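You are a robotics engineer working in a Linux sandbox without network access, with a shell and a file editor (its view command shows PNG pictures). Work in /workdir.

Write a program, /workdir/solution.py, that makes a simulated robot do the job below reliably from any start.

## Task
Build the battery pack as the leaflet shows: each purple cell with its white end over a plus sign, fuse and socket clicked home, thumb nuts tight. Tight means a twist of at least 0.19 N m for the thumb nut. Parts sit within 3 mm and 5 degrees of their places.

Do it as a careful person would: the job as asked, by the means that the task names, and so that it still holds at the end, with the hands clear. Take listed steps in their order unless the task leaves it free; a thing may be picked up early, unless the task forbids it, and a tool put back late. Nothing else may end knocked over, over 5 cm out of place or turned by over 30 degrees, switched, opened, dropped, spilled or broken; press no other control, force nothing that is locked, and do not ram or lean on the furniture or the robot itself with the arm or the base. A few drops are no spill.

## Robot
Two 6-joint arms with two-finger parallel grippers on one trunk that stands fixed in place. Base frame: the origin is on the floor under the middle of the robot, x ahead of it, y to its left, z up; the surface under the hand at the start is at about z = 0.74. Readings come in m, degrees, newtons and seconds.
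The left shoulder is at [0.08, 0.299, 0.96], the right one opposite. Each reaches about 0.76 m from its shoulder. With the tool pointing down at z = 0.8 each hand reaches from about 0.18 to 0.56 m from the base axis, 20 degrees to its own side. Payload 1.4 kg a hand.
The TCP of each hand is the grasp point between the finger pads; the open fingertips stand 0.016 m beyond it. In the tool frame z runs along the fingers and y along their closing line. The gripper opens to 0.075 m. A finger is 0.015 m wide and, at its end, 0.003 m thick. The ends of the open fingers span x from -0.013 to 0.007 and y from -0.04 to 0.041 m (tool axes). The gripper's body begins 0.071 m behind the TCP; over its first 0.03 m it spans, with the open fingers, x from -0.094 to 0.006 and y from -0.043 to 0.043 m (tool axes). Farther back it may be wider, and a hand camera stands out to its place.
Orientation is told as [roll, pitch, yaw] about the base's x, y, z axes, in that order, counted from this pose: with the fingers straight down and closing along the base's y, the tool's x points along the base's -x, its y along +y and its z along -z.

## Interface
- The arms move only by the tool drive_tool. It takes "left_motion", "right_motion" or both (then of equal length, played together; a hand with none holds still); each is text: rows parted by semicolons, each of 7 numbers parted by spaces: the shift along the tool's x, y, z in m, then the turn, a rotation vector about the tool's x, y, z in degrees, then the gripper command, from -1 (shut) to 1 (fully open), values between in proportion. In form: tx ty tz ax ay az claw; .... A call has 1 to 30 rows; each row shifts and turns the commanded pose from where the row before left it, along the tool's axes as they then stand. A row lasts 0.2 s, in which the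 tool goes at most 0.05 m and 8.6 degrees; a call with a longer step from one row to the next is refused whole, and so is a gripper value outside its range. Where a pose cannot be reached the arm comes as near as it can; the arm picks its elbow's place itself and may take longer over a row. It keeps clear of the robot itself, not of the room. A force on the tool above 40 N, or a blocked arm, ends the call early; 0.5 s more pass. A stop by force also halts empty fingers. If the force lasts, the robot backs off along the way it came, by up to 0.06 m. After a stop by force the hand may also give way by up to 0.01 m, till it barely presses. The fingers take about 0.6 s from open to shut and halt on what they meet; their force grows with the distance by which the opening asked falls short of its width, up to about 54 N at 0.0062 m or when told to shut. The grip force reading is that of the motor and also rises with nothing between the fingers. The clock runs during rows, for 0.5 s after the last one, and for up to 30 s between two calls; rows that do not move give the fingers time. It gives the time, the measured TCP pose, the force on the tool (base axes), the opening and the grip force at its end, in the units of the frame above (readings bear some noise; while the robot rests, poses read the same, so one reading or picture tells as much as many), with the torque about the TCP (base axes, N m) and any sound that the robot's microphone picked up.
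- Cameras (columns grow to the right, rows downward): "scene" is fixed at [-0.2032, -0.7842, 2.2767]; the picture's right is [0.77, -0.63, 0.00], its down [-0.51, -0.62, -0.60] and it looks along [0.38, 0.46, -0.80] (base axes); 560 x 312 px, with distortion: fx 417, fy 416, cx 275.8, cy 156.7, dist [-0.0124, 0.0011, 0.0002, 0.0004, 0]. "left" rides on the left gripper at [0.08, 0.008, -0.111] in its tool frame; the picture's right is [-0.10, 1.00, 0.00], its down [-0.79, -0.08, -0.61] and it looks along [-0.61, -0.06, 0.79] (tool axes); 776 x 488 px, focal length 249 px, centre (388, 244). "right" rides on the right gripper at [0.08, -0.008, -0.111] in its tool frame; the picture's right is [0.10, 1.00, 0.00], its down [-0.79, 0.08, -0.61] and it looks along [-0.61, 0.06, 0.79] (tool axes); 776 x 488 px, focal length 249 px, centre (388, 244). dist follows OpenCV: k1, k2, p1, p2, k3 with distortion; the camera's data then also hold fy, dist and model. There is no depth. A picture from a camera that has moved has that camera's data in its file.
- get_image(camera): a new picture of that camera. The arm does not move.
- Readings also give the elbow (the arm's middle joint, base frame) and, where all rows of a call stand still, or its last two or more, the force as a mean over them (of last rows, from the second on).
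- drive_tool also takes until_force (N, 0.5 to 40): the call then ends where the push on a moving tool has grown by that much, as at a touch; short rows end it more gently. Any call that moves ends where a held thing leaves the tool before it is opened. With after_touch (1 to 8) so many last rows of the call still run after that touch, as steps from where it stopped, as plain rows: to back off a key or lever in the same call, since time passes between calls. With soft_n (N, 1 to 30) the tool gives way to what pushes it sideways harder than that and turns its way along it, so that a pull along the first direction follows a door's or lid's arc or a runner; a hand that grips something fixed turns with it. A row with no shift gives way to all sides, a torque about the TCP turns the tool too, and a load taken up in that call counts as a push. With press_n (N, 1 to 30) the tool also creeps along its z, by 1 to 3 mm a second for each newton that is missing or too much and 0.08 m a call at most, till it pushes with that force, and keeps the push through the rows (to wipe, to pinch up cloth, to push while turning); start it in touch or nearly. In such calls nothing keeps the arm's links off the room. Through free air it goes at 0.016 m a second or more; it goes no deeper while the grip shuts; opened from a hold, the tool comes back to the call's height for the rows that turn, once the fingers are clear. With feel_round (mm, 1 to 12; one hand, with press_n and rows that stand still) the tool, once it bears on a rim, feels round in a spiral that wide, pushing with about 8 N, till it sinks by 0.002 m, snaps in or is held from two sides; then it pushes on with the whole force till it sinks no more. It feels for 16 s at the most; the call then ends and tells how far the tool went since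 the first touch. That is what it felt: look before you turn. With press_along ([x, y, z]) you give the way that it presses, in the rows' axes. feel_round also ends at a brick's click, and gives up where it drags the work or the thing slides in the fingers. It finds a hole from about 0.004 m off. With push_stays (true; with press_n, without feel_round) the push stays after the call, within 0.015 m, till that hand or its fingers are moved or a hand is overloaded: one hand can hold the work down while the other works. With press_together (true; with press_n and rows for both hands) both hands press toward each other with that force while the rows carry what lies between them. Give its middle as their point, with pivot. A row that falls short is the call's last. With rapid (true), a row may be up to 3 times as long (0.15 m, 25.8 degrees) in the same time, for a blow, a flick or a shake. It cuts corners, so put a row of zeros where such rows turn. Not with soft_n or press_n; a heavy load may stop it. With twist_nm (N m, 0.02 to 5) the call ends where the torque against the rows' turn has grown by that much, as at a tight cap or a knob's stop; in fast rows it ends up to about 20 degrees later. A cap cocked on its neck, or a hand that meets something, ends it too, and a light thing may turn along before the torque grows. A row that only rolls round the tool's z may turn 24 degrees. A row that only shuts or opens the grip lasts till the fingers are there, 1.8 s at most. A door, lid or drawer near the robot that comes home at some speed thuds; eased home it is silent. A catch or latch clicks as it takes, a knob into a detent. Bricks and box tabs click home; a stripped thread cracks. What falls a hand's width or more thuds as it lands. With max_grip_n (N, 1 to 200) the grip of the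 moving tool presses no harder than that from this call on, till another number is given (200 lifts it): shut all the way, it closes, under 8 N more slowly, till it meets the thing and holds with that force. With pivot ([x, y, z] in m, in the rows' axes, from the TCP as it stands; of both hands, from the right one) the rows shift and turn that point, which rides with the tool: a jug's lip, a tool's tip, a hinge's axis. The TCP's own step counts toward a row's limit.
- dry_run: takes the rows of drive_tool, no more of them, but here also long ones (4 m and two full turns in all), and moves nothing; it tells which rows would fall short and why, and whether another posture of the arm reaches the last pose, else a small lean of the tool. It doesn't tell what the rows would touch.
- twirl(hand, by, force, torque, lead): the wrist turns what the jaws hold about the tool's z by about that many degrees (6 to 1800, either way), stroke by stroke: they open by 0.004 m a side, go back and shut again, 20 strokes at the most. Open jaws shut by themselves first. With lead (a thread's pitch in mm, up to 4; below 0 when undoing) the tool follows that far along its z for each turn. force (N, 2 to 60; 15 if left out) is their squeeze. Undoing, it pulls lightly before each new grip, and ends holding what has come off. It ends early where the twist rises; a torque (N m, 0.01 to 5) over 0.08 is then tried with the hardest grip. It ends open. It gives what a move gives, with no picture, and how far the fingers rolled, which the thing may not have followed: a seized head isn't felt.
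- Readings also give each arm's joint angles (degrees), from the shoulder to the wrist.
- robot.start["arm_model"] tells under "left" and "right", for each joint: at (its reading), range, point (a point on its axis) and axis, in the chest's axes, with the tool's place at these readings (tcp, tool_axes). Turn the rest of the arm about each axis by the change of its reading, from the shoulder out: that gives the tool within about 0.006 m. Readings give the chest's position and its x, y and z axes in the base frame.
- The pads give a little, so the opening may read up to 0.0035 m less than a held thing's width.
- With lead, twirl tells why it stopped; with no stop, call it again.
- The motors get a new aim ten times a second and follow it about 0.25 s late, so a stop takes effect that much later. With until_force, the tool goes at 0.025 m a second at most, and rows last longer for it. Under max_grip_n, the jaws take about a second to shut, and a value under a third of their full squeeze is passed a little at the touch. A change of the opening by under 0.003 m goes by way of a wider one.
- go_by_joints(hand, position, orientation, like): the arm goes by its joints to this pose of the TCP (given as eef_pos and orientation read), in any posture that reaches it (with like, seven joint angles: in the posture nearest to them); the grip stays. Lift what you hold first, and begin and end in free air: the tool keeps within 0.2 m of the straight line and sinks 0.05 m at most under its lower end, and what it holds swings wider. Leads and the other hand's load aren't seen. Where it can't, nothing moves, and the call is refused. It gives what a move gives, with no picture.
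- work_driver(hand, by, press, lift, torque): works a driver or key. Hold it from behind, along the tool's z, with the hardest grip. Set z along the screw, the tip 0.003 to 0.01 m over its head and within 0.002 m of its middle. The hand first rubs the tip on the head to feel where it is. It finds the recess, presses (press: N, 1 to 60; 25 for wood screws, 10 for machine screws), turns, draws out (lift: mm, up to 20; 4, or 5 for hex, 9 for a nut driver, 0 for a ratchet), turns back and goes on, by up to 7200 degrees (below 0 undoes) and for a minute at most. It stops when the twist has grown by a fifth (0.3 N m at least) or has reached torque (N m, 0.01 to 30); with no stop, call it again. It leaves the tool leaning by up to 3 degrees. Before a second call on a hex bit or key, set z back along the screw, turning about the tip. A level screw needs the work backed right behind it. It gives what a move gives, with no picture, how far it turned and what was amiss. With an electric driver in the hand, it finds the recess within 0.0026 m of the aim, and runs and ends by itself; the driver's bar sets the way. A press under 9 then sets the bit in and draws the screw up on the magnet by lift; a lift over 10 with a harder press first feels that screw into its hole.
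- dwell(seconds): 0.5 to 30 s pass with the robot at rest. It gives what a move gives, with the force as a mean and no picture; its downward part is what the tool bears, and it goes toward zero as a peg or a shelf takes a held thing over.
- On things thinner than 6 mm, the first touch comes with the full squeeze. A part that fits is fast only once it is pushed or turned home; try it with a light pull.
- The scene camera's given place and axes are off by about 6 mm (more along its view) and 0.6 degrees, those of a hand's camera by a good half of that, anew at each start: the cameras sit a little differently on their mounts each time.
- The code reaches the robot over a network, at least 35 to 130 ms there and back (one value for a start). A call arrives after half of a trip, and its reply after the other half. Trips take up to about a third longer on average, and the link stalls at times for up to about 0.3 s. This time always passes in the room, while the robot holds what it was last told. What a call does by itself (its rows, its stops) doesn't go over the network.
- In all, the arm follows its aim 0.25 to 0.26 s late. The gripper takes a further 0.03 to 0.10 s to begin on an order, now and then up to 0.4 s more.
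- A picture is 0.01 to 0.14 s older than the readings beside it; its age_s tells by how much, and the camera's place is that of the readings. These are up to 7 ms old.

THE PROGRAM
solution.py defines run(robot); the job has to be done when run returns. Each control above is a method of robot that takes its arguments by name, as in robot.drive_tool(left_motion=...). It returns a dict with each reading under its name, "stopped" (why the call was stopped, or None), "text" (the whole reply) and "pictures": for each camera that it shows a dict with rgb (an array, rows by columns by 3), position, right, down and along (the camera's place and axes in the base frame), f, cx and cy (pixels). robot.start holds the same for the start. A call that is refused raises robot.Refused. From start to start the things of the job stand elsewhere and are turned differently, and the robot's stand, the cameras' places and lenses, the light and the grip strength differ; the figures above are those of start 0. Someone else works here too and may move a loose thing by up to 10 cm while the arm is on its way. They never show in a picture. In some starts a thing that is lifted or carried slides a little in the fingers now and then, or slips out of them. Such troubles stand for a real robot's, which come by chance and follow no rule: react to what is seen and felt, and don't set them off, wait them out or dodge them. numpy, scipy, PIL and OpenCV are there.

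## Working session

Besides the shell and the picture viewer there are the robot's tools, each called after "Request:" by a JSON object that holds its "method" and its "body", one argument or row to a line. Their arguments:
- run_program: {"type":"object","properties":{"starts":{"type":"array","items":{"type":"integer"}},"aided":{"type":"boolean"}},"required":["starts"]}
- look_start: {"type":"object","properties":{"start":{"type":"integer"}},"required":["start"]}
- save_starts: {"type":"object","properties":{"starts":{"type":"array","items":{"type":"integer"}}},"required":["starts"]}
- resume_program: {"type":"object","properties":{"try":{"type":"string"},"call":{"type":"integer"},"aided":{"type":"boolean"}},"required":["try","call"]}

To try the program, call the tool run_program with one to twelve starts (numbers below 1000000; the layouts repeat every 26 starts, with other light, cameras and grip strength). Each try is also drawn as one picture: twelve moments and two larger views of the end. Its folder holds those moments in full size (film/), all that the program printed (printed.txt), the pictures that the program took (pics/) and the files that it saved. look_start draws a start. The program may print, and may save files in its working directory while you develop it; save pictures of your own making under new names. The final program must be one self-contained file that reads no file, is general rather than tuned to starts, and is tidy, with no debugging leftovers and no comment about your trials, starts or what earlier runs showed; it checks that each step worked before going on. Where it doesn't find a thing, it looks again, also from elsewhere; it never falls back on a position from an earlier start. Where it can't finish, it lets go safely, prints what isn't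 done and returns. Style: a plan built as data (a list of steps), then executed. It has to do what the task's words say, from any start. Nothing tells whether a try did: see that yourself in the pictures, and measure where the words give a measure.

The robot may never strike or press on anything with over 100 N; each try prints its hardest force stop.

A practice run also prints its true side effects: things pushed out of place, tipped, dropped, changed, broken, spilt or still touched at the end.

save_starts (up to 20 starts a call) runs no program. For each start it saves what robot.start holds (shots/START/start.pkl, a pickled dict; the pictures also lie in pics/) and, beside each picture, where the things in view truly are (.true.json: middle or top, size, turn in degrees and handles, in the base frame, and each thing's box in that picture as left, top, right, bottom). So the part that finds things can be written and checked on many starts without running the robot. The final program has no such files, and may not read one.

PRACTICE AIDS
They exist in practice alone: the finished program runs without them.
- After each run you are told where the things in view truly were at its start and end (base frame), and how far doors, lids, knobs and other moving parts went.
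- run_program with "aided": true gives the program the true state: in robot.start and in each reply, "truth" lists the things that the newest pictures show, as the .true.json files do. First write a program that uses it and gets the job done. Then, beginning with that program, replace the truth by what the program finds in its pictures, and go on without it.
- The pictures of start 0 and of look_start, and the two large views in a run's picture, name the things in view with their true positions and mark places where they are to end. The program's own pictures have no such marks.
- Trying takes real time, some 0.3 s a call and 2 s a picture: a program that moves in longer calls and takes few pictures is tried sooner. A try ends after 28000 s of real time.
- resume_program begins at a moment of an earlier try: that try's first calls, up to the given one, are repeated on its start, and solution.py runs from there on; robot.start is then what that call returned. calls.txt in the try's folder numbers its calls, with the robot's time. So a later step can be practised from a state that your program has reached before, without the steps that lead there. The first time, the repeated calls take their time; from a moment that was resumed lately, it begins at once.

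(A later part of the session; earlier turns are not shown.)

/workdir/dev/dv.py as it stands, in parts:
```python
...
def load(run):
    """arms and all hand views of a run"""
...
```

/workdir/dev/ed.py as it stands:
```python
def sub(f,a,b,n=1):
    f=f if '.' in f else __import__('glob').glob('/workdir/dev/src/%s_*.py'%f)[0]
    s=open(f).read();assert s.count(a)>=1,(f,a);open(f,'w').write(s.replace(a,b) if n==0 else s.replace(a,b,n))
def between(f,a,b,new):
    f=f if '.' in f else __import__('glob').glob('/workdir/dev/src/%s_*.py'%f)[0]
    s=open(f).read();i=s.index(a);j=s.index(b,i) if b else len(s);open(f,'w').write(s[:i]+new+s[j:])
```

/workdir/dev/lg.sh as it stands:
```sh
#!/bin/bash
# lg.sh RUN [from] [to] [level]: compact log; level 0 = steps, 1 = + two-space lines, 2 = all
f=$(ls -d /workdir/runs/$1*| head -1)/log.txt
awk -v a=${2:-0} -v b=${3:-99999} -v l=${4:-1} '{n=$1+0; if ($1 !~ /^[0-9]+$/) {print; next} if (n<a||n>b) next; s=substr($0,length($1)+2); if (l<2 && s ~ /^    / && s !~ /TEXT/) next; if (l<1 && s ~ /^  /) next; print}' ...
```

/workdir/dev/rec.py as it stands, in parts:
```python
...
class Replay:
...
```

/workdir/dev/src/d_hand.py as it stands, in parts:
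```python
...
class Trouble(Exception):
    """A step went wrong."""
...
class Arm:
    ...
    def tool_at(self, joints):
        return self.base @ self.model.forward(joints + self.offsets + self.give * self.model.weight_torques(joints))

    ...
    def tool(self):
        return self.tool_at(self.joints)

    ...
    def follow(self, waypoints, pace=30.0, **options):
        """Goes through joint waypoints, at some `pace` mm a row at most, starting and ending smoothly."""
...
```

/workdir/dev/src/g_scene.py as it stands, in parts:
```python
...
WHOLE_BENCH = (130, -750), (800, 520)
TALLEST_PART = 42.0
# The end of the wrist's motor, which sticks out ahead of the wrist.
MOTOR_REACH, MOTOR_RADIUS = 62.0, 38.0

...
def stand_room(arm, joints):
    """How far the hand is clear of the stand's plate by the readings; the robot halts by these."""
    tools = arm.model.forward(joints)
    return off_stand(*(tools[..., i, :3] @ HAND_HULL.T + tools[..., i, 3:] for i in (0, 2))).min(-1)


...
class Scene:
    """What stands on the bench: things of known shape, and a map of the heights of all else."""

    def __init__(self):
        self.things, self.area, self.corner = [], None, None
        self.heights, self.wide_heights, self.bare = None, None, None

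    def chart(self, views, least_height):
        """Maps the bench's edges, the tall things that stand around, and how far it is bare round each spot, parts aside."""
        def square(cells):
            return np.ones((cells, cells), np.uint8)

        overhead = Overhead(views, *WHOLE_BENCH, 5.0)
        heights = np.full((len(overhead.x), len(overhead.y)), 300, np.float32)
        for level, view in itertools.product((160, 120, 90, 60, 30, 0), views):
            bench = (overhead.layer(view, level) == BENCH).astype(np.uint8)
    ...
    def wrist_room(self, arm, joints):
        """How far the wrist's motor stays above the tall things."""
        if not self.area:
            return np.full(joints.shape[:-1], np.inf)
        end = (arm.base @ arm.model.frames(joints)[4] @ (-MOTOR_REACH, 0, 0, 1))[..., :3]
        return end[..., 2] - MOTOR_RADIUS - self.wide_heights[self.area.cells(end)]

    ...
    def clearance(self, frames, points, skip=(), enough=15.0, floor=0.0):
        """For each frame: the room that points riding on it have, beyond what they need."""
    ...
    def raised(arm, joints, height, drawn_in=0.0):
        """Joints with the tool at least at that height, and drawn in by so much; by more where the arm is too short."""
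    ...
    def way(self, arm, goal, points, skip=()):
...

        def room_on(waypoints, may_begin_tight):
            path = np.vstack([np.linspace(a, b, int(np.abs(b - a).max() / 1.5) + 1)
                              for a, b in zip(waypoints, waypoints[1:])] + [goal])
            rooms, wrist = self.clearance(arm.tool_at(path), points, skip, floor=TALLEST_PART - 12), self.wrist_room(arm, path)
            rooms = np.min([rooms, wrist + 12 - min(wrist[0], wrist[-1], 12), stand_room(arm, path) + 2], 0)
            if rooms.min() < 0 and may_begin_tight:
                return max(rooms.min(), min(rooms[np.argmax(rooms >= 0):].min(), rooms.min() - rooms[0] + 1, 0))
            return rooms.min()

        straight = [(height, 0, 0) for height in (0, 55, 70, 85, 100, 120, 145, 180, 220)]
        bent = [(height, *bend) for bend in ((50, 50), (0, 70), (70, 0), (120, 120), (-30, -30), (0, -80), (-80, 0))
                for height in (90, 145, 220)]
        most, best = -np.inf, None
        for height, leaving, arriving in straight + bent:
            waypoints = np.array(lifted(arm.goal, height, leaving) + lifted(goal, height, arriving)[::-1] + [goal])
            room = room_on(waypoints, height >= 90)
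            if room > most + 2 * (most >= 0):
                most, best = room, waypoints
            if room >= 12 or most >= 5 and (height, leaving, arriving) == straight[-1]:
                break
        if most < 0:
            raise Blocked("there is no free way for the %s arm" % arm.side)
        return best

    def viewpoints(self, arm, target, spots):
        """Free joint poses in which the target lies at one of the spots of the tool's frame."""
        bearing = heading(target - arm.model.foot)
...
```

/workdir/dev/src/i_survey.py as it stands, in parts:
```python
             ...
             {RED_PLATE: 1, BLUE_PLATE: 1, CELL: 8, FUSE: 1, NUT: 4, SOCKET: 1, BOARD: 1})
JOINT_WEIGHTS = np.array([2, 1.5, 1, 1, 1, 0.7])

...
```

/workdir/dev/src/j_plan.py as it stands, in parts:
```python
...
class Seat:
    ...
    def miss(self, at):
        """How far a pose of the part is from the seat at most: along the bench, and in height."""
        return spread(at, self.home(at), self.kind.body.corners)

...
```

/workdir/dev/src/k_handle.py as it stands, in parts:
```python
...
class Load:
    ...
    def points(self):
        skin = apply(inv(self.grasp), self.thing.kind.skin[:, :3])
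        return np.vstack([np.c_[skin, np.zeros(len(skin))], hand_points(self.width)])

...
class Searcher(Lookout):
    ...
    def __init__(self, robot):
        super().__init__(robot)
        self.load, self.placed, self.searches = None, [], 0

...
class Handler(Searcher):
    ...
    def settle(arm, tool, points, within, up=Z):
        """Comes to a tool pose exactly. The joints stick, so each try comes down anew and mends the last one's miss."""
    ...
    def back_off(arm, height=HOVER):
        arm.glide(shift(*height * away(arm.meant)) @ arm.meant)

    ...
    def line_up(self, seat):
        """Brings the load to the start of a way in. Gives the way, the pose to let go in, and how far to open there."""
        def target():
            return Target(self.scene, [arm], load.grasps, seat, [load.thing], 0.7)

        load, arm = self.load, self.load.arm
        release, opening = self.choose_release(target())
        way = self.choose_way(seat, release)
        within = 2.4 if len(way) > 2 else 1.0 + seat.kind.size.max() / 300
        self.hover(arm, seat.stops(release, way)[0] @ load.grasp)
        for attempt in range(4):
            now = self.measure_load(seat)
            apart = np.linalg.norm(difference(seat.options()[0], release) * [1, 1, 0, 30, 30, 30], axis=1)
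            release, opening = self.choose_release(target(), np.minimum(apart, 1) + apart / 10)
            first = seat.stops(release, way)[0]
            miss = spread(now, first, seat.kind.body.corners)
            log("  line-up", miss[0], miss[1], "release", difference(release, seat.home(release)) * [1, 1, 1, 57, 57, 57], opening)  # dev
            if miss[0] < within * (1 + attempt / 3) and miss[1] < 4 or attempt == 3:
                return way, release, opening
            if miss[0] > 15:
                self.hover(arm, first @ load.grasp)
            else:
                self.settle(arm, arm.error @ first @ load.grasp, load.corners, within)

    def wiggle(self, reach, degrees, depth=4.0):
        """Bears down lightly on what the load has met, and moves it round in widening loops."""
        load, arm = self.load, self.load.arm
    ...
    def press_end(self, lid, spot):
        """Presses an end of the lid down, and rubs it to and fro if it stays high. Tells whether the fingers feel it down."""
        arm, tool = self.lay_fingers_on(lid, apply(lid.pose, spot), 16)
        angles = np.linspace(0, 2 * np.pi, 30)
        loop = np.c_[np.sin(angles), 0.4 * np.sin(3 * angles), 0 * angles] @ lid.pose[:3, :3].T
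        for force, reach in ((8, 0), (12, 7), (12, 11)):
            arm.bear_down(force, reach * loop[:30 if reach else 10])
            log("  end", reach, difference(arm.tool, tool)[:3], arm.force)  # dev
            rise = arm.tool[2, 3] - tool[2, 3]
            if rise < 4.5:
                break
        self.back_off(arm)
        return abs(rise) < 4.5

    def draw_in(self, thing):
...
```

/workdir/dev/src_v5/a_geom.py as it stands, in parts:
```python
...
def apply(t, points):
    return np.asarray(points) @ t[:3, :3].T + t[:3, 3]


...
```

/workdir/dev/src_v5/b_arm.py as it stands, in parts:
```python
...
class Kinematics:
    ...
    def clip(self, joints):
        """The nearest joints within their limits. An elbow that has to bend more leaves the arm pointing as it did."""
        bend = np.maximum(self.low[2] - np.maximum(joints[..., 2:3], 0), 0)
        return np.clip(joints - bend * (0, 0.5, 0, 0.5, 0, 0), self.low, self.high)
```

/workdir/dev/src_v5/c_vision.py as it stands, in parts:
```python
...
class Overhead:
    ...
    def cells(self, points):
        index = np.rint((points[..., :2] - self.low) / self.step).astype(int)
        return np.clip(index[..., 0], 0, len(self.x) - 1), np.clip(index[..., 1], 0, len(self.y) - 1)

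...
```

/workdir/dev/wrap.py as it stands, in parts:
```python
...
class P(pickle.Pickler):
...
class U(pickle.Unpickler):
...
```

View /workdir/v/a.png

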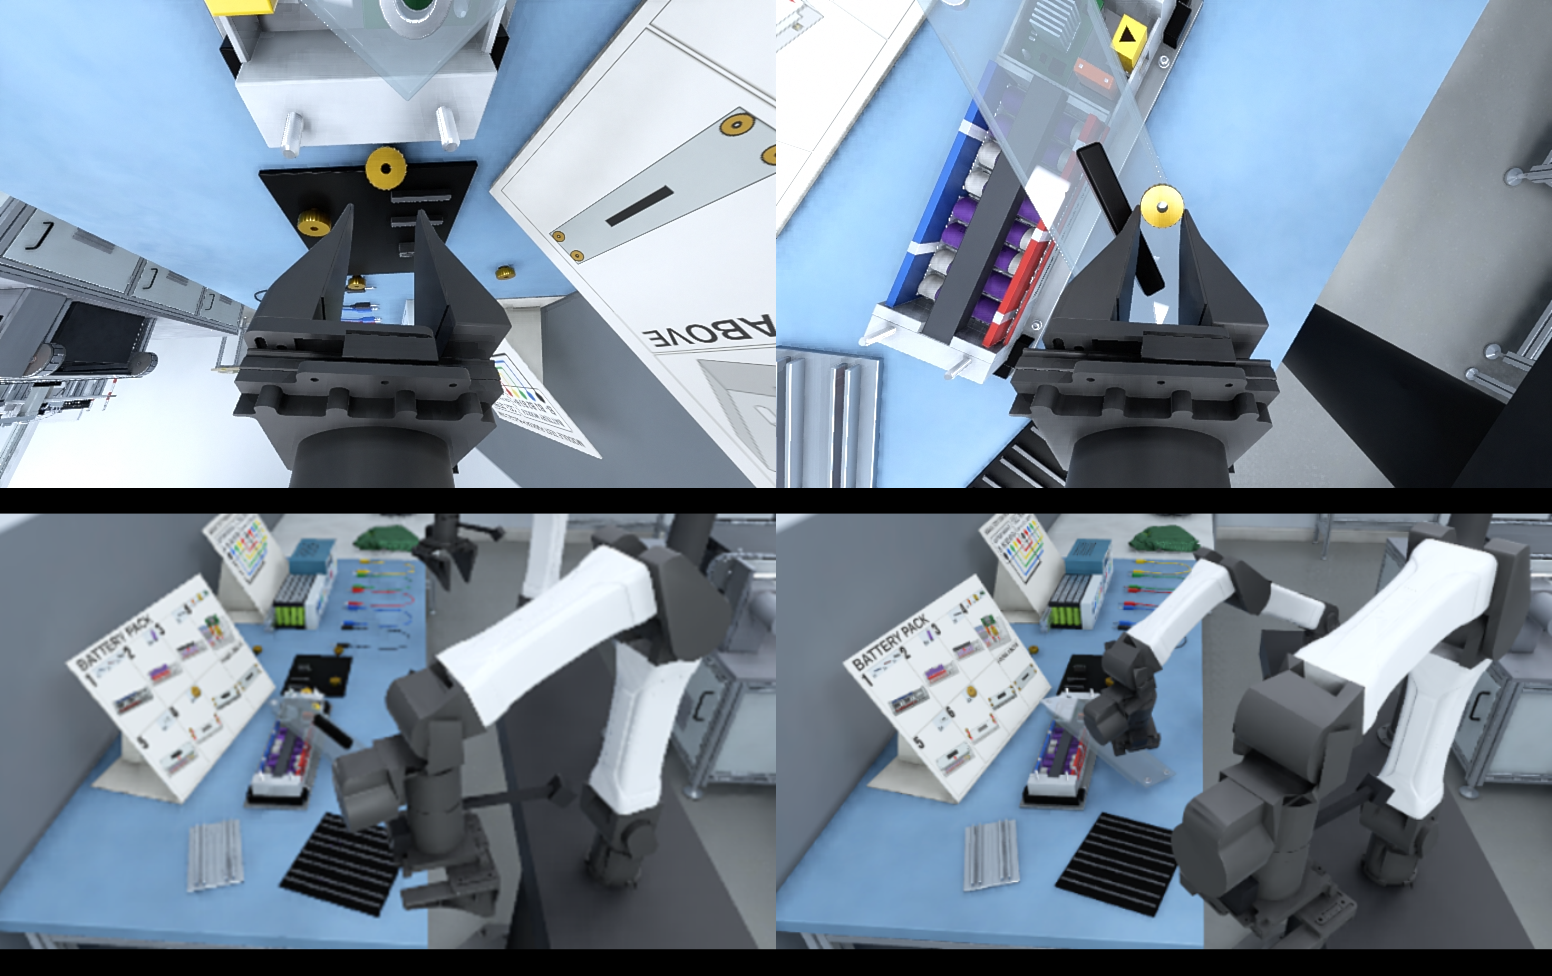

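```bash
cd /workdir/dev; cat /workdir/runs/036_start24/solution.py; cat rec.py; cat s2.py | head -60; cat wrap.py; grep -n "no free way\|TROUBLE" /workdir/runs/036_start24/log.txt | head -20; diff -rq src src_v5 | head
```

```text
import sys; sys.path.insert(0,"/workdir/dev")
import main
def run(robot): main.run(robot,tries=8,skip=range(2,14),last=15,near=False,drops=(0,1))
import pickle,numpy as np,cv2,glob,os,time
class Recorder:
    """logs calls and replies (pictures by number) so that a run can be replayed offline"""
    def __init__(s,robot,n0=0):
        s._r=robot;s.start=robot.start;s.Refused=robot.Refused;s.f=open('rec.pkl','wb');s.n=n0;s._dump('start',{},robot.start);s.truth=robot.start.get('truth')
    def _dump(s,name,kw,r):
        r=dict(r)
        if r.get('pictures'): r['pictures']={k:{**p,'rgb':s.n if name!='start' else cv2.imencode('.png',p['rgb'])[1]} for k,p in r['pictures'].items()}
        pickle.dump((name,kw,r),s.f);s.f.flush()
    def __getattr__(s,name):
        def call(**kw):
            r=getattr(s._r,name)(**kw);s.n+=1;s._dump(name,kw,r);s.last=r
            if r.get('truth'): s.truth=r['truth']
            return r
        return call
def folder(run): return sorted(glob.glob('/workdir/runs/%s*'%run))[0] if not os.path.isdir(run) else run
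def log(run):
    L=[];f=open(folder(run)+'/rec.pkl','rb')
    try:
        while 1: L.append(pickle.load(f))
    except (EOFError,pickle.UnpicklingError): pass
    F=sorted(glob.glob(folder(run)+'/pics/*.png'),key=lambda f:int(os.path.basename(f).split('_')[0]));G=[l for l in L if l[0]=='get_image']
    F=[f for f in F if not os.path.basename(f).startswith('000_')];F=F[len(F)-len(G):] if len(F)>len(G) else F
    for l,f in zip(G,F): l[2]['pictures'][l[1]['camera']]['rgb']=f
    for k,p in L[0][2].get('pictures',{}).items():
        if isinstance(p['rgb'],int): p['rgb']=folder(run)+'/pics/000_%s.png'%k
    return L
def fill(run,r):
    r=dict(r)
    if r.get('pictures'): r['pictures']={k:{**p,'rgb':np.ascontiguousarray(cv2.imread(p['rgb'])[...,::-1]) if isinstance(p['rgb'],str) else cv2.imdecode(p['rgb'],1)} for k,p in r['pictures'].items()}
    return r
class End(BaseException): pass
class Replay:
    class Refused(Exception): pass
    def __init__(s,run,stop=None): s.run=run;s.L=log(run);s.start=fill(run,s.L[0][2]);s.n=0;s.stop=stop
    def __getattr__(s,name):
        def call(**kw):
            k=s.n+1
            if name=='get_image':
                while k<len(s.L) and s.L[k][0]!=name: k+=1
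            elif k<len(s.L) and s.L[k][0]=='get_image': return s.last
            if k>=len(s.L) or (s.stop and k>s.stop): raise End()
            s.n=k;r=fill(s.run,s.L[k][2])
            if name!='get_image': s.last=r
            return r
        return call
from wrap import *
from k_handle import *
import traceback
def begin(robot,cls):
    """fresh start, or the state of the checkpoint named in resume.json"""
    n=0;path=None
    if robot.start['clock']>1:
        R=json.load(open('/workdir/dev/resume.json'));path=min(list(R)[::-1],key=lambda f:round(abs(R[f]-robot.start["clock"]),1));n=int(path.split('ck_')[1].split('_')[0])
    robot=Recorder(robot,n);install(robot)
    if not path: w=cls(robot);w.survey();w.done={};return w
    w=load_state(path,robot);w.__class__=cls
    for a in w.arms: a.robot=robot;a.read(robot.start)
    return w
def run(robot):
    w=begin(robot,Handler)
    try:
      for seat in SEATS[:14]+SEATS[14:15]:
        seat.housing=w.housing
        if seat.name in w.done: continue
        checkpoint(w,seat.name)
        th=min([t for t in w.scene.things if t.kind is seat.kind and t not in w.done.values()],key=lambda t:np.linalg.norm(t.place-seat.place))
        for k in range(5):
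            try:
                if th.score<.75 or th.kind in(SOCKET,FUSE,BOARD): w.inspect(th)
                m=plan_move(w.scene,w.arms,th,seat);w.take(m)
                if m.spare is not None: w.set_down(m.spare);th.score=.8;continue
                w.insert(seat);w.check_seat(m.arm,seat,th);break
            except Trouble as e:
                log('TROUBLE',e)
                if w.load: raise
        w.done[seat.name]=th
    except Exception: log(traceback.format_exc());print(traceback.format_exc()[-300:])
    checkpoint(w,'end')
"""dev wrapper: recording, checkpoints, overlays"""
import os;os.environ.setdefault('OMP_NUM_THREADS','1');os.environ.setdefault('OPENBLAS_NUM_THREADS','1')
import sys; sys.path[:0]=['/workdir/dev/src','/workdir/dev']
import pickle,time,glob,json,io
import numpy as np,cv2
cv2.setNumThreads(1)
import a_geom,e_parts,c_vision
from a_geom import *
from rec import Recorder,folder
np.set_printoptions(suppress=True,precision=1,linewidth=200,legacy='1.25')
KINDS={k.name:k for k in vars(e_parts).values() if isinstance(k,e_parts.Kind)}
class P(pickle.Pickler):
    def persistent_id(s,o):
        if isinstance(o,e_parts.Kind): return o.name
        if type(o).__name__ in('Recorder','Replay'): return 'robot'
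        if isinstance(o,c_vision.View): return 'none'
class U(pickle.Unpickler):
    def persistent_load(s,i): return s.robot if i=='robot' else None if i=='none' else KINDS[i]
def load_state(path,robot=None):
    u=U(open(path,'rb'));u.robot=robot;w=u.load()
    import b_arm
    for a in w.arms:
        m=a.model;m.low,m.high=b_arm.JOINT_LOW.copy(),b_arm.JOINT_HIGH.copy();(m.low if a.side=='left' else m.high)[0]=-a.sign*b_arm.INWARD_SWING
        for k,v in dict(astray=False,clicks=0).items(): a.__dict__.setdefault(k,v)
    sc=w.scene
    if 'wide_heights' not in sc.__dict__: sc.wide_heights=cv2.dilate(sc.heights,cv2.getStructuringElement(cv2.MORPH_ELLIPSE,(15,15)))
    return w
def states(run): return sorted(glob.glob(folder(run)+'/ck_*.pkl'),key=lambda f:int(f.split('ck_')[1].split('_')[0]))
def crop(v,c,half,size=300):
    e=v.camera[:3,3];z=unit(c-e);x=unit(np.cross(z,v.camera[:3,1]));y=np.cross(z,x);d=np.linalg.norm(c-e)
    g=(np.arange(size)+.5)/size*2-1
    px=v.project(c+half*g[None,:,None]*x+half*g[:,None,None]*y).astype('f')
    def proj(Q):
        Q=Q-e;Q=Q*d/(Q@z)[...,None];return np.stack([(Q@x/half+1)*size/2-.5,(Q@y/half+1)*size/2-.5],-1)
    return np.ascontiguousarray(cv2.remap(v.rgb,px[...,0],px[...,1],cv2.INTER_CUBIC)),proj
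def install(robot,verbose=False):
    t0=time.time();os.makedirs('dbg',exist_ok=True);out=open('log.txt','w');count=[0]
    def fmt(a): return ' '.join('%.2f'%x if isinstance(x,(float,np.floating)) else str(x) for x in a)
    def log(*a): out.write('%d %s\n'%(robot.n,fmt(a)));out.flush()
    def show(label,view,centre,half,fits):
        im,proj=crop(view,np.array(centre,float),half,400)
        for k,(e,at) in enumerate(fits):
            if len(e.points):
                for p,w,d in zip(proj(apply(at,e.points)),e.weight,e.misses(at)):
                    if np.abs(p).max()<1000: cv2.circle(im,tuple((p*16).astype(int)),10,((0,255,0),(0,255,255))[k%2] if w>.3 and abs(d)<.7 else (255,0,255),-1,cv2.LINE_AA,4)
        cv2.putText(im,'%d %s'%(robot.n,label),(3,14),0,.5,(255,255,0),1,cv2.LINE_AA);count[0]+=1
        cv2.imwrite('dbg/%04d_%03d.jpg'%(robot.n,count[0]),im[...,::-1],[1,92])
    def checkpoint(state,label):
        P(open('ck_%d_%s.pkl'%(robot.n,label.replace(' ','')),'wb')).dump(state);log('=====',label,'t',int(time.time()-t0),'cpu',int(time.process_time()))
    a_geom.HOOKS.update(log=log,show=show,checkpoint=checkpoint)
    if verbose: a_geom.HOOKS['note']=log
17:106 TROUBLE the left arm was stopped on its way: PRACTICE DROP
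63:179 TROUBLE the left arm was stopped on its way: PRACTICE DROP
80:209 TROUBLE there is no free way for the right arm
101:    raise Blocked("there is no free way for the %s arm" % arm.side)
102:d_hand.Blocked: there is no free way for the right arm
120:    raise Blocked("there is no free way for the %s arm" % arm.side)
121:d_hand.Blocked: there is no free way for the right arm
Files src/__pycache__/d_hand.cpython-313.pyc and src_v5/__pycache__/d_hand.cpython-313.pyc differ
Files src/__pycache__/e_parts.cpython-313.pyc and src_v5/__pycache__/e_parts.cpython-313.pyc differ
Files src/__pycache__/g_scene.cpython-313.pyc and src_v5/__pycache__/g_scene.cpython-313.pyc differ
Files src/__pycache__/h_find.cpython-313.pyc and src_v5/__pycache__/h_find.cpython-313.pyc differ
Files src/__pycache__/i_survey.cpython-313.pyc and src_v5/__pycache__/i_survey.cpython-313.pyc differ
Files src/__pycache__/j_plan.cpython-313.pyc and src_v5/__pycache__/j_plan.cpython-313.pyc differ
Files src/__pycache__/k_handle.cpython-313.pyc and src_v5/__pycache__/k_handle.cpython-313.pyc differ
Files src/__pycache__/l_job.cpython-313.pyc and src_v5/__pycache__/l_job.cpython-313.pyc differ
Files src/d_hand.py and src_v5/d_hand.py differ
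Files src/e_parts.py and src_v5/e_parts.py differ
```

```bash
cd /workdir/dev; rm -rf src_v6; cp -r src src_v6; cat > rp.py <<'E'
"""python rp.py RUN stop "args": replays a run with the dev runner; dumps the state when a way is blocked"""
from wrap import *
import rec,main,g_scene,d_hand
run,stop=sys.argv[1],int(sys.argv[2]);os.makedirs('/tmp/rp',exist_ok=True);os.chdir('/tmp/rp')
R=rec.Replay(run,stop);plain=g_scene.Scene.way
def way(scene,arm,goal,points,skip=()):
    try: return plain(scene,arm,goal,points,skip)
    except d_hand.Blocked:
        P(open('blocked_%d.pkl'%R.n,'wb')).dump((scene,arm,goal,points,skip));raise
g_scene.Scene.way=way
try: eval('main.run(R,%s)'%sys.argv[3])
except rec.End: pass
E
time python rp.py 036_start24 215 "tries=8,skip=range(2,14),last=15,near=False,drops=(0,1)" | tail -5; ls /tmp/rp; W=170 ./lg.sh 036_start24 179 232 2 | grep -v "File\|~\|^ *$" | head -50; tail -5 /tmp/rp/log.txt
```

```text
blue plate: the left arm was stopped on its way: PRACTICE DROP
red plate: the left arm was stopped on its way: PRACTICE DROP
red plate: there is no free way for the right arm
blocked_209.pkl
blocked_210.pkl
ck_141_socket.pkl
ck_142_board.pkl
ck_142_lid.pkl
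ck_161_redplate.pkl
ck_86_fuse.pkl
ck_87_blueplate.pkl
dbg
log.txt
meas.pkl
rec.pkl
179 DROPPED red plate at [514 -19 107] housing [524 -121 2]
179 TROUBLE the left arm was stopped on its way: PRACTICE DROP
185 housing 0.59 666 1 err [-1.5 2.3 0.4 0.3 0.1 0.3]
187 housing 0.77 700 1 err [0.3 0.4 0.7 0 -0.2 -0.1]
189 housing 0.63 700 1 err [3.7 -0.6 1.4 -0.1 -0.1 -0.4]
191 housing 0.76 700 1 err [0.6 -0.7 0.5 0 -0.2 0 ]
193 housing 0.75 634 1 err [0.6 0.1 1.2 0.1 0.1 -0.1]
193 match red plate 0.00 -> [0.23, 0.13, 0.56] [78.4 -1.2 15.6 66.1 72.5 -95.5]
199 match red plate 0.56 -> [0.6] [1 0.9 1.2 -0.2 0.1 -0.1]
199 plan first 1.87 last 0.78 direct 8.55
199 move red plate [594 -19 33] right w 5.20 open 19.20 skew -14 cost 6.45 joints [29 45 112 -44 -18 -89] direct
202 hover 0.66 0.71 242 [-2.2 -0.6 -2.9 0.2 0.1 -0.4]
204 settle 1.69 2.58
205 down [-0.4 0.2 1 -0.2 0 0.1] [-1.6 -0.3 1.4]
206 pinch 5.10
207 pinch 5.10 [2.1 0.9 -2.7]
208 gap 4.40 of 5.20
209 ways [0.20000000298023224, 0.20000000298023224] 0
209 TROUBLE there is no free way for the right arm
210 PUT AWAY Traceback (most recent call last):
 action()
 self.insert(seat)
 way, release, opening = self.line_up(seat)
 self.hover(arm, seat.stops(release, way)[0] @ load.grasp)
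 self.go(arm, above, 0, self.load.points, [self.load.thing])
 if not arm.follow(self.scene.way(arm, joints, points, skip), 36):
 raise Blocked("there is no free way for the %s arm" % arm.side)
d_hand.Blocked: there is no free way for the right arm
During handling of the above exception, another exception occurred:
Traceback (most recent call last):
d_hand.Blocked: there is no free way for the right arm
215 housing 0.67 700 1 err [0.2 -1.3 -0.4 0 0 -0.4]
217 housing 0.56 700 1 err [-0.7 -0.6 0.4 0.3 -0.1 -0.1]
219 housing 0.69 700 1 err [-0.1 0.2 0.7 0 -0.3 -0.1]
221 housing 0.70 700 1 err [-0.2 0.2 0.9 0 -0.3 0 ]
223 housing 0.54 700 1 err [0 -0.2 1.6 0.3 -0.1 -0.1]
223 match red plate 0.00 -> [0.3, 0.1, 0.67] [4.9 3.1 27.4 82.3 56.2 -73.5]
225 housing 0.11 636 5 err [0 0 0 0 0 -0]
227 housing 0.21 700 5 err [0 0 0 0 0 -0]
229 housing 0.47 700 1 err [2.3 2.8 0.7 -0.3 -0.3 0.6]
229 match red plate 0.67 -> [0.48, 0.22, 0.22, 0.41, 0.22, 0.26, 0.5, 0.34, 0.21, 0.27] [10.9 5.5 10.9 1.9 -2.1 -0.2]
  File "/workdir/dev/src/g_scene.py", line 179, in way
    raise Blocked("there is no free way for the %s arm" % arm.side)
d_hand.Blocked: there is no free way for the right arm

215     housing 0.67 700 1 err [ 0.2 -1.3 -0.4 -0.   0.  -0.4]
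real	1m53.215s
user	1m50.074s
sys	0m3.024s
```

```bash
cd /workdir/dev; cat > t5.py <<'E'
from gv import *
u=U(open('/tmp/rp/blocked_209.pkl','rb'));u.robot=None;scene,arm,goal,points,skip=u.load()
print(arm.goal,goal,arm.tool[:3,3],arm.tool_at(goal)[:3,3])
def lifted(joints, height, drawn_in):
    low = arm.tool_at(joints)[2, 3];out = min(drawn_in, 0)
    steps = [(0, 0), *((z, out) for z in np.arange(low, height, 25)), (height, out), (height, drawn_in)]
    return [scene.raised(arm, joints, *step) for step in steps]
for h,l,a in ((90,0,0),(145,0,0),(145,70,0),(220,120,120)):
    waypoints=np.array(lifted(arm.goal,h,l)+lifted(goal,h,a)[::-1]+[goal])
    path = np.vstack([np.linspace(a, b, int(np.abs(b - a).max() / 1.5) + 1) for a, b in zip(waypoints, waypoints[1:])] + [goal])
    T=arm.tool_at(path);r=scene.clearance(T,points,skip,floor=30);w=scene.wrist_room(arm,path);s=stand_room(arm,path)
    print(h,l,a,len(path));k=np.r_[np.arange(0,12),np.linspace(12,len(path)-1,22).astype(int)]
    print(' r',r[k].round().astype(int));print(' w',w[k].round().astype(int));print(' z',T[k,2,3].round().astype(int));print(' x',T[k,0,3].round().astype(int))
    i=r.argmin();W=apply(T[i],points[:,:3]);d=W[:,2]-scene.heights[scene.area.cells(W)]-points[:,3];print(' worst',i,r[i],d.min(),W[d.argmin()],scene.heights[scene.area.cells(W[d.argmin()])])
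E
python t5.py
```

```text
[ 28.9  35.5 122.  -45.  -17.6 -88.5] [  4.1  37.5  77.7  58.2 -26.3  97.5] [505.2 -45.3  81.8] [ 494.3 -146.4  115.1]
90 0 0 131
 r [  -8   -8   -3   -3   -9  -15  -21  -26  -32  -38  -43  -48  -54  -78 -104 -122 -138 -149 -154 -155 -152 -145 -133 -120 -102  -82  -65  -44  -27   -9    8   12   15   15]
 w [192 192 197 197 197 196 196 196 196 195 195 195 195 194 193 192 192 191 191 191 192 192 193 194 196 198 199 202 204 207 210 212 216 218]
 z [ 85  85  90  90  88  85  83  81  79  76  74  72  70  60  50  43  36  32  29  29  29  32  36  41  47  55  62  71  79  88  97 104 112 115]
 x [506 506 506 506 507 507 508 508 509 509 510 510 510 511 510 508 505 501 497 492 488 484 480 478 476 475 476 477 479 482 486 489 493 494]
 worst 50 -155.18923950195312 -125.18923824609962 [ 487.4 -100.  -125.2] 0.0
145 0 0 145
 r [  -8   -8    0    9   15   15   15   15   15   15   15   15   15   15  -14  -41  -68  -85  -96 -103 -103  -99  -90  -75  -60  -42  -20   -1   15   15   15   15   15   15]
 w [192 192 200 208 216 216 225 233 241 241 251 251 251 250 248 247 246 245 244 243 242 242 241 241 241 241 241 242 243 244 245 246 247 218]
 z [ 85  85  93 101 110 110 118 126 135 135 145 145 145 131 119 108  97  90  85  81  80  80  82  87  92  98 106 113 120 127 135 141 145 115]
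 x [506 506 506 506 506 506 506 506 506 506 506 506 506 509 510 510 507 504 499 494 489 484 480 477 475 474 474 476 479 482 487 491 494 494]
 worst 60 -103.77459716796875 -73.77459871059996 [481.8 -99.5 -73.8] 0.0
145 70 0 156
 r [  -8   -8    0    9   15   15   15   15   15   15   15   15   15   15   15   -1  -33  -61  -79  -94 -102 -103  -98  -88  -73  -53  -32  -10    9   15   15   15   15   15]
 w [192 192 200 208 216 216 225 233 241 241 251 251 251 252 250 249 247 246 245 244 243 242 242 241 241 241 242 242 243 244 245 246 247 218]
 z [ 85  85  93 101 110 110 118 126 135 135 145 145 145 146 140 125 112 100  92  86  82  80  81  83  88  94 102 110 117 125 133 140 145 115]
 x [506 506 506 506 506 506 506 506 506 506 506 506 501 468 447 454 457 459 459 458 456 454 452 451 452 453 456 461 466 473 480 489 494 494]
 worst 71 -103.41040802001953 -73.41040432967476 [ 445.4 -112.9  -73.4] 0.0
220 120 120 208
 r [ -8  -8   0   9  15  15  15  15  15  15  15  15  15  15  15  15  15  15  15  -7 -20 -20 -11  11  15  15  15  15  15  15  15  15  15  15]
 w [192 192 200 208 216 216 225 233 241 241 247 253 260 303 331 331 324 325 325 324 324 323 322 321 320 320 319 318 318 322 326 322 267 218]
 z [ 85  85  93 101 110 110 118 126 135 135 141 147 154 197 225 226 212 195 181 169 164 162 164 170 178 188 199 208 217 223 225 220 165 115]
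 x [506 506 506 506 506 506 506 506 506 506 506 506 506 506 483 430 403 404 400 392 384 375 368 362 359 360 364 370 378 403 456 494 494 494]
 worst 91 -21.360095977783203 8.639902845140881 [ 372.5 -160.     8.6] 0.0
```

```bash
cd /workdir/runs; for r in 03[0-6]_*; do echo "$r: $(tail -1 $r/solution.py | cut -c1-100)"; grep -h "DROPPED\|STUCK\|left the tool" $r/log.txt | grep -v TROUBLE | cut -c1-70 | tr '\n' ';'; echo; done 2>/dev/null | cut -c1-420; cat /workdir/dev/src/h_find.py | sed -n 1,75p
```

```text
030_start3: def run(robot): main.run(robot,skip=range(10),last=16,tries=3)
539 STUCK the thumb nut 1 could not be put in;
030_start5: def run(robot): main.run(robot,skip=range(10),last=16,tries=3)
374 STUCK the board could not be put in;
030_start6: def run(robot): main.run(robot,skip=range(10),last=16,tries=3)
181 STUCK the bar could not be put in;428 STUCK the socket could not be put in;
030_start7: def run(robot): main.run(robot,skip=range(10),last=16,tries=3)

030_start8: def run(robot): main.run(robot,skip=range(10),last=16,tries=3)

030_start9: def run(robot): main.run(robot,skip=range(10),last=16,tries=3)

031_start0: def run(robot): main.run(robot,tries=4)
442 STUCK the cell 1 could not be put in;
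031_start1: def run(robot): main.run(robot,tries=4)
654 STUCK the cell 5 could not be put in;
031_start10: def run(robot): main.run(robot,tries=4)

031_start12: def run(robot): main.run(robot,tries=4)
108     TEXT stopped in row 8 (right hand): the held thing left the to;358 STUCK the cell 7 could not be put in;363 STUCK the cell 3 could not be put in;367 STUCK the cell 6 could not be put in;
031_start2: def run(robot): main.run(robot,tries=4)

031_start4: def run(robot): main.run(robot,tries=4)
312 STUCK the blue plate could not be put in;
033_start13: def run(robot): main.run(robot,tries=5)
147     TEXT stopped in row 1 (left hand): the held thing left the too;777 STUCK the fuse could not be put in;
033_start14: def run(robot): main.run(robot,tries=5)

033_start15: def run(robot): main.run(robot,tries=5)

033_start16: def run(robot): main.run(robot,tries=5)

033_start17: def run(robot): main.run(robot,tries=5)
439     TEXT stopped in row 13 (left hand): the held thing left the to;642     TEXT stopped in row 8 (left hand): the held thing left the too;811 STUCK the bar could not be put in;1322 STUCK the board could not be put in;1952 STUCK the thumb nut 2 could not be put in;
033_start18: def run(robot): main.run(robot,tries=5)
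608     TEXT stopped in row 27 (right hand): the held thing left the t;815 STUCK the lid could not be put in;876 STUCK the thumb nut 1 could not be put in;881 STUCK the thumb nut 2 could not be put in;
034_start15: def run(robot): main.run(robot,tries=6,last=16,drops=(0,1,2,5,8,10,11,12,13,14,15))
103 DROPPED blue plate at [519.  11. 158.] housing [468. -84.   2.];366 STUCK the blue plate could not be put in;
034_start19: def run(robot): main.run(robot,tries=6,last=16,drops=(0,1,2,5,8,10,11,12,13,14,15))
105 DROPPED blue plate at [572. 102.  97.] housing [472. -79.   2.];176 DROPPED red plate at [497.  41.  84.] housing [472. -79.   2.];239 STUCK the red plate could not be put in;
034_start20: def run(robot): main.run(robot,tries=6,last=16,drops=(0,1,2,5,8,10,11,12,13,14,15))
103 DROPPED blue plate at [522. 163.  69.] housing [426. -29.   2.];214 DROPPED red plate at [414.  95.  82.] housing [426. -29.   2.];283 DROPPED cell at [424.  96.  87.] housing [426. -29.   2.];421 DROPPED cell at [383. 213.  54.] housing [426. -29.   2.];551 DROPPED cell at [383. 217.  53.] housing [426. -29.   2.];674 DROPPED bar at [ 417. -128.   81.] housing [426. -29.   2.];738 DROPPED fuse at [ 548. -426.   
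034_start21: def run(robot): main.run(robot,tries=6,last=16,drops=(0,1,2,5,8,10,11,12,13,14,15))

035_start20: def run(robot): main.run(robot,tries=6,pre='lid',last=16)

036_start19: def run(robot): main.run(robot,tries=8,skip=range(2,14),last=15,near=False,drops=(0,1))
108 DROPPED blue plate at [571. 100.  99.] housing [471. -79.   2.];199 DROPPED red plate at [492.  33.  98.] housing [471. -79.   2.];227     TEXT stopped in row 9 (left hand): the held thing left the too;
036_start21: def run(robot): main.run(robot,tries=8,skip=range(2,14),last=15,near=False,drops=(0,1))
157 DROPPED blue plate at [490. 105. 197.] housing [421. -92.   2.];219 DROPPED red plate at [474. 118. 158.] housing [421. -92.   2.];
036_start22: def run(robot): main.run(robot,tries=8,skip=range(2,14),last=15,near=False,drops=(0,1))
107 DROPPED blue plate at [567.  67. 110.] housing [521. -94.   2.];175 DROPPED red plate at [510. -22.  98.] housing [521. -94.   2.];
036_start23: def run(robot): main.run(robot,tries=8,skip=range(2,14),last=15,near=False,drops=(0,1))
106 DROPPED blue plate at [357. -49. 107.] housing [570. -80.   2.];209 DROPPED red plate at [596.  67. 110.] housing [570. -80.   2.];
036_start24: def run(robot): main.run(robot,tries=8,skip=range(2,14),last=15,near=False,drops=(0,1))
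106 DROPPED blue plate at [547.  71.  99.] housing [ 524. -121.    2.];179 DROPPED red plate at [514. -19. 107.] housing [ 524. -121.    2.];
036_start25: def run(robot): main.run(robot,tries=8,skip=range(2,14),last=15,near=False,drops=(0,1))
104 DROPPED blue plate at [524.  60.  91.] housing [ 522. -186.    2.];180 DROPPED red plate at [ 502. -138.   83.] housing [ 522. -186.    2;
from g_scene import *  # dev

# ---------------------------------------------------------------- finding things


def quality(fit):
    return np.sqrt(fit.share * fit.agreement) * min(1.0, fit.count / 40)


def best_views(views, place, count):
    """Views that show a place from near by, and from different sides."""
    views = [view for view in views if view.tints_at(place) != UNSEEN]
    ways = np.array([view.camera[:3, 3] - place for view in views]).reshape(-1, 3)
    cost = np.log(np.linalg.norm(ways, axis=1)) + 1.5 * np.maximum(0.75 - unit(ways)[:, 2], 0)
    chosen = []
    while len(chosen) < min(count, len(views)):
        chosen.append(cost.argmin())
        cost += 0.5 * np.exp(-np.sum((unit(ways) - unit(ways[chosen[-1]])) ** 2, 1) / 0.2)
        cost[chosen[-1]] = np.inf
    return [views[i] for i in chosen]


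def tipped_by(kind, at, rest):
    """The turn, as a rotation vector, that would bring the thing to lie in that way."""
    ups = (at @ kind.twins)[:, :3, :3] @ rest[2, :3]
    up = ups[ups[:, 2].argmax()]
    return unit(np.cross(up, Z) + 1e-9 * X) * np.arccos(np.clip(up[2], -1, 1))


def lies_level(thing, within=0.05):
    return min(np.linalg.norm(tipped_by(thing.kind, thing.pose, rest)) for rest in thing.kind.all_rests) < within


def squared_up(kind, at):
    """The pose with a round thing's free turn taken out, and made level if it nearly is."""
    if kind.spin is not None:
        options = at @ turn(kind.spin, np.arange(0, 360, 0.5))
        at = options[(20 * options[:, 2, 2] + options[:, 0, 0] + 20 * options[:, 2, 0] * (kind is NUT)).argmax()]
    tip = min((tipped_by(kind, at, rest) for rest in kind.all_rests), key=np.linalg.norm)
    return nudged(at, np.r_[0, 0, 0, tip]) if np.linalg.norm(tip) * kind.size.max() < 2.2 else at


def locate(scene, thing, views, mm=8.0, degrees=8.0, doubt=True, rise=4.0, lean=None):
    """The best fit of a thing near its pose. In doubt, it may also be tipped, or turned so that it looks alike.

    The fit's score also asks that the thing rests on something, and favours its usual way of lying."""
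    kind = thing.kind
    others = scene.behind(thing, thing.place, 40 + kind.size.max() / 2)
    lean = lean or (degrees if kind.holds else 0.3)
    prior = stiffness(np.array([mm, mm, rise if kind.holds else 1.5]), np.array([lean, lean, degrees]))

    def attempt(at):
        fit = Fit(views, kind.shape, at, prior, others, (4.5, 3, 1.5), 160 if len(views) > 2 else 300, 1.6 * mm)
        skin = apply(fit.pose, kind.skin[:, :3])
        gap = min([skin[:, 2].min()] + [other.distance(skin).min() for other in scene.things if other is not thing])
        fit.score = quality(fit) / (1 + (max(gap - 3, -2.5 - gap, 0) / 7) ** 2)
        fit.score *= 1 if np.linalg.norm(tipped_by(kind, fit.pose, kind.rests[0])) < 1 else 0.9
        fit.score *= 0.75 if scene.is_tall(fit.pose[:3, 3]) and kind.tint in (BLACK, DARK) else 1
        return fit

    def merit(fit):
        marks = [view.marking(kind.shape, at, others) for view, at in zip(views, fit.own)] if kind.holds else 0
        return fit.score + 7 * np.mean(marks)

    best = attempt(thing.pose)
    if doubt and best.score < 0.6 and kind.size.max() > 100 and not lies_level(thing):
        rolled = thing.pose @ turn(Y, np.array([-36, -16, 16, 36] + [144, 180, 216] * (kind in PLATES)))
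        best = max([best, *map(attempt, rolled)], key=lambda fit: fit.score)
    if doubt and best.score > 0.15:
        if best.score < 0.7 and kind in (SOCKET, FUSE):
            turned = [shift(*thing.place) @ turn(Z, yaw) @ shift(*-thing.place) @ thing.pose for yaw in range(30, 180, 30)]
            best = max([best, *map(attempt, turned)], key=lambda fit: fit.score)
        if best.score < 0.7 and kind.holds and kind.size.max() > 100:
            best = max([best, *(attempt(best.pose @ shift(y=along)) for along in (-18, 18))], key=lambda fit: fit.score)
        fits = [best] + [attempt(best.pose @ other) for other in kind.likenesses[1:]]
```

```bash
cd /workdir/dev; cat ed.py; cat > e1.py <<'E'
from ed import *
# routes
sub('g','''TALLEST_PART = 42.0
''','''TALLEST_PART = 42.0
BERTH = 12.0
''')
sub('g','''    """What stands on the bench: things of known shape, and a map of the heights of all else."""

    def __init__(self):
        self.things, self.area, self.corner = [], None, None
''','''    """What stands on the bench: things of known shape, and a map of the heights of all else.

    No route is lower than `cruise`, which is raised when an arm has met something on its way."""

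    def __init__(self):
        self.things, self.area, self.corner, self.cruise = [], None, None, 0.0
''')
between('g','        def room_on(waypoints, may_begin_tight):','        if most < 0:','''        def room_on(waypoints, may_begin_tight):
            """The least room on a route. What it lacks at its ends is not counted near these."""
            path = np.vstack([np.linspace(a, b, int(np.abs(b - a).max() / 1.5) + 1)
                              for a, b in zip(waypoints, waypoints[1:])] + [goal])
            tools, wrist = arm.tool_at(path), self.wrist_room(arm, path)
            rooms = np.min([self.clearance(tools, points, skip, floor=TALLEST_PART - BERTH),
                            wrist + BERTH - min(wrist[0], wrist[-1], BERTH), stand_room(arm, path) + 2], 0)
            least = rooms.min()
            if least < 0 and may_begin_tight:
                least = max(least, min(rooms[np.argmax(rooms >= 0):].min(), least - rooms[0] + 1))
            nearness = np.clip(1.5 - np.linalg.norm(tools[:, None, :3, 3] - tools[[0, -1], :3, 3], axis=2) / 40, 0, 1)
            grace = (nearness * np.maximum(BERTH - rooms[[0, -1]], 0)).max(1)
            return least if least < 0 else max((rooms + grace).min(), 0)

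        straight = [(height, 0, 0) for height in (0, 55, 70, 85, 100, 120, 145, 180, 220, 280) if height >= self.cruise]
        bent = [(height, *bend) for bend in ((50, 50), (0, 70), (70, 0), (120, 120), (-30, -30), (0, -80), (-80, 0))
                for height in (90, 145, 220, 280) if height >= self.cruise]
        most, best = -np.inf, None
        for height, leaving, arriving in straight + bent:
            waypoints = np.array(lifted(arm.goal, height, leaving) + lifted(goal, height, arriving)[::-1] + [goal])
            room = room_on(waypoints, height >= 90)
            if room > most + 2 * (most >= 0):
                most, best = room, waypoints
            if room > BERTH - 0.5 or most >= 7 and (height, leaving, arriving) == straight[-1]:
                break
''')
sub('i','''        if not arm.follow(self.scene.way(arm, joints, points, skip), 36):
            raise Trouble("the %s arm was stopped on its way: %s" % (arm.side, arm.stopped))
''','''        way = self.scene.way(arm, joints, points, skip)
        if arm.follow(way, 36) and np.linalg.norm((arm.tool - arm.meant)[:3, 3]) < HELD_BACK:
            return
        reason = arm.stopped or "it is held back"
        if not arm.stopped or "force" in reason:
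            self.scene.cruise = min(max(self.scene.cruise + 40, 100), 145)
        if not arm.stopped:
            arm.follow(way[::-1])
        raise Trouble("the %s arm was stopped on its way: %s" % (arm.side, reason))
''')
sub('i','''JOINT_WEIGHTS =''','''HELD_BACK = 18.0
JOINT_WEIGHTS =''')
# lining up
sub('k','''            if miss[0] < within * (1 + attempt / 3) and miss[1] < 4 or attempt == 3:
                return way, release, opening
''','''            if miss[0] < within * (1 + attempt / 3) and miss[1] < 4 or attempt == 3 and max(miss) < 8:
                return way, release, opening
''')
sub('k','''                self.settle(arm, arm.error @ first @ load.grasp, load.corners, within)

''','''                self.settle(arm, arm.error @ first @ load.grasp, load.corners, within)
        raise Trouble("the %s can't be lined up" % seat.name)

''')
sub('k','''            if rise < 4.5:
                break
        self.back_off(arm)
        return abs(rise) < 4.5
''','''            if rise < 2.5:
                break
        self.back_off(arm)
        return -8 < rise < 2.5
''')
sub('k','self.load, self.placed, self.searches = None, [], 0','self.load, self.placed, self.searches = None, {}, 0')
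E
python e1.py; grep -h " end " /workdir/runs/03[56]*/log.txt | cut -c1-90 | head -60
```

```text
def sub(f,a,b,n=1):
    f=f if '.' in f else __import__('glob').glob('/workdir/dev/src/%s_*.py'%f)[0]
    s=open(f).read();assert s.count(a)>=1,(f,a);open(f,'w').write(s.replace(a,b) if n==0 else s.replace(a,b,n))
def between(f,a,b,new):
    f=f if '.' in f else __import__('glob').glob('/workdir/dev/src/%s_*.py'%f)[0]
    s=open(f).read();i=s.index(a);j=s.index(b,i) if b else len(s);open(f,'w').write(s[:i]+new+s[j:])
993   end 0 [ -4.8   2.9 -12.1] [-0.4 -0.2  0.8]
1001   end 0 [ -1.5   1.3 -17.7] [-1.2  0.   0.9]
1279 ===== end t 620 cpu 159
327   end 0 [-1.   0.4 -4. ] [ 0.6 -2.2 14.6]
334   end 0 [-0.5  1.6 -3.9] [-1.8 -1.2 10.2]
338 ===== end t 583 cpu 97
804   end 0 [ 0.5  2.2 -2.7] [-1.1  0.2  9.8]
811   end 0 [ 0.4  5.  -2. ] [-0.1 -1.6 11.3]
814 ===== end t 1948 cpu 198
294   end 0 [ 0.4  2.1 -1.8] [-1.8 -0.3 10.2]
301   end 0 [ 0.5 -1.1 -4.7] [-5.3  2.3  8.2]
308   end 0 [ 0.   2.2 -2.1] [-3.1 -2.4 10.8]
315   end 0 [-0.2 -0.4 -4.1] [0.3 0.3 9.8]
318 ===== end t 587 cpu 100
355   end 0 [-0.5 -1.  -2.3] [-4.1  4.1  9.1]
362   end 0 [-0.  -1.1 -4.1] [ 1.2 -1.7 11.7]
365 ===== end t 686 cpu 104
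349   end 0 [-1.3  0.6 -3.2] [-3.5 -1.7  9.7]
355   end 0 [ 1.1 -2.2 -2. ] [-5.3 -2.7  6.4]
358 ===== end t 752 cpu 182
274   end 0 [-0.2 -1.1 -2.2] [ 0.3 -0.7 10.6]
280   end 0 [-2.1  0.9 -3.6] [-1.9 -0.9  9.6]
283 ===== end t 543 cpu 90
```

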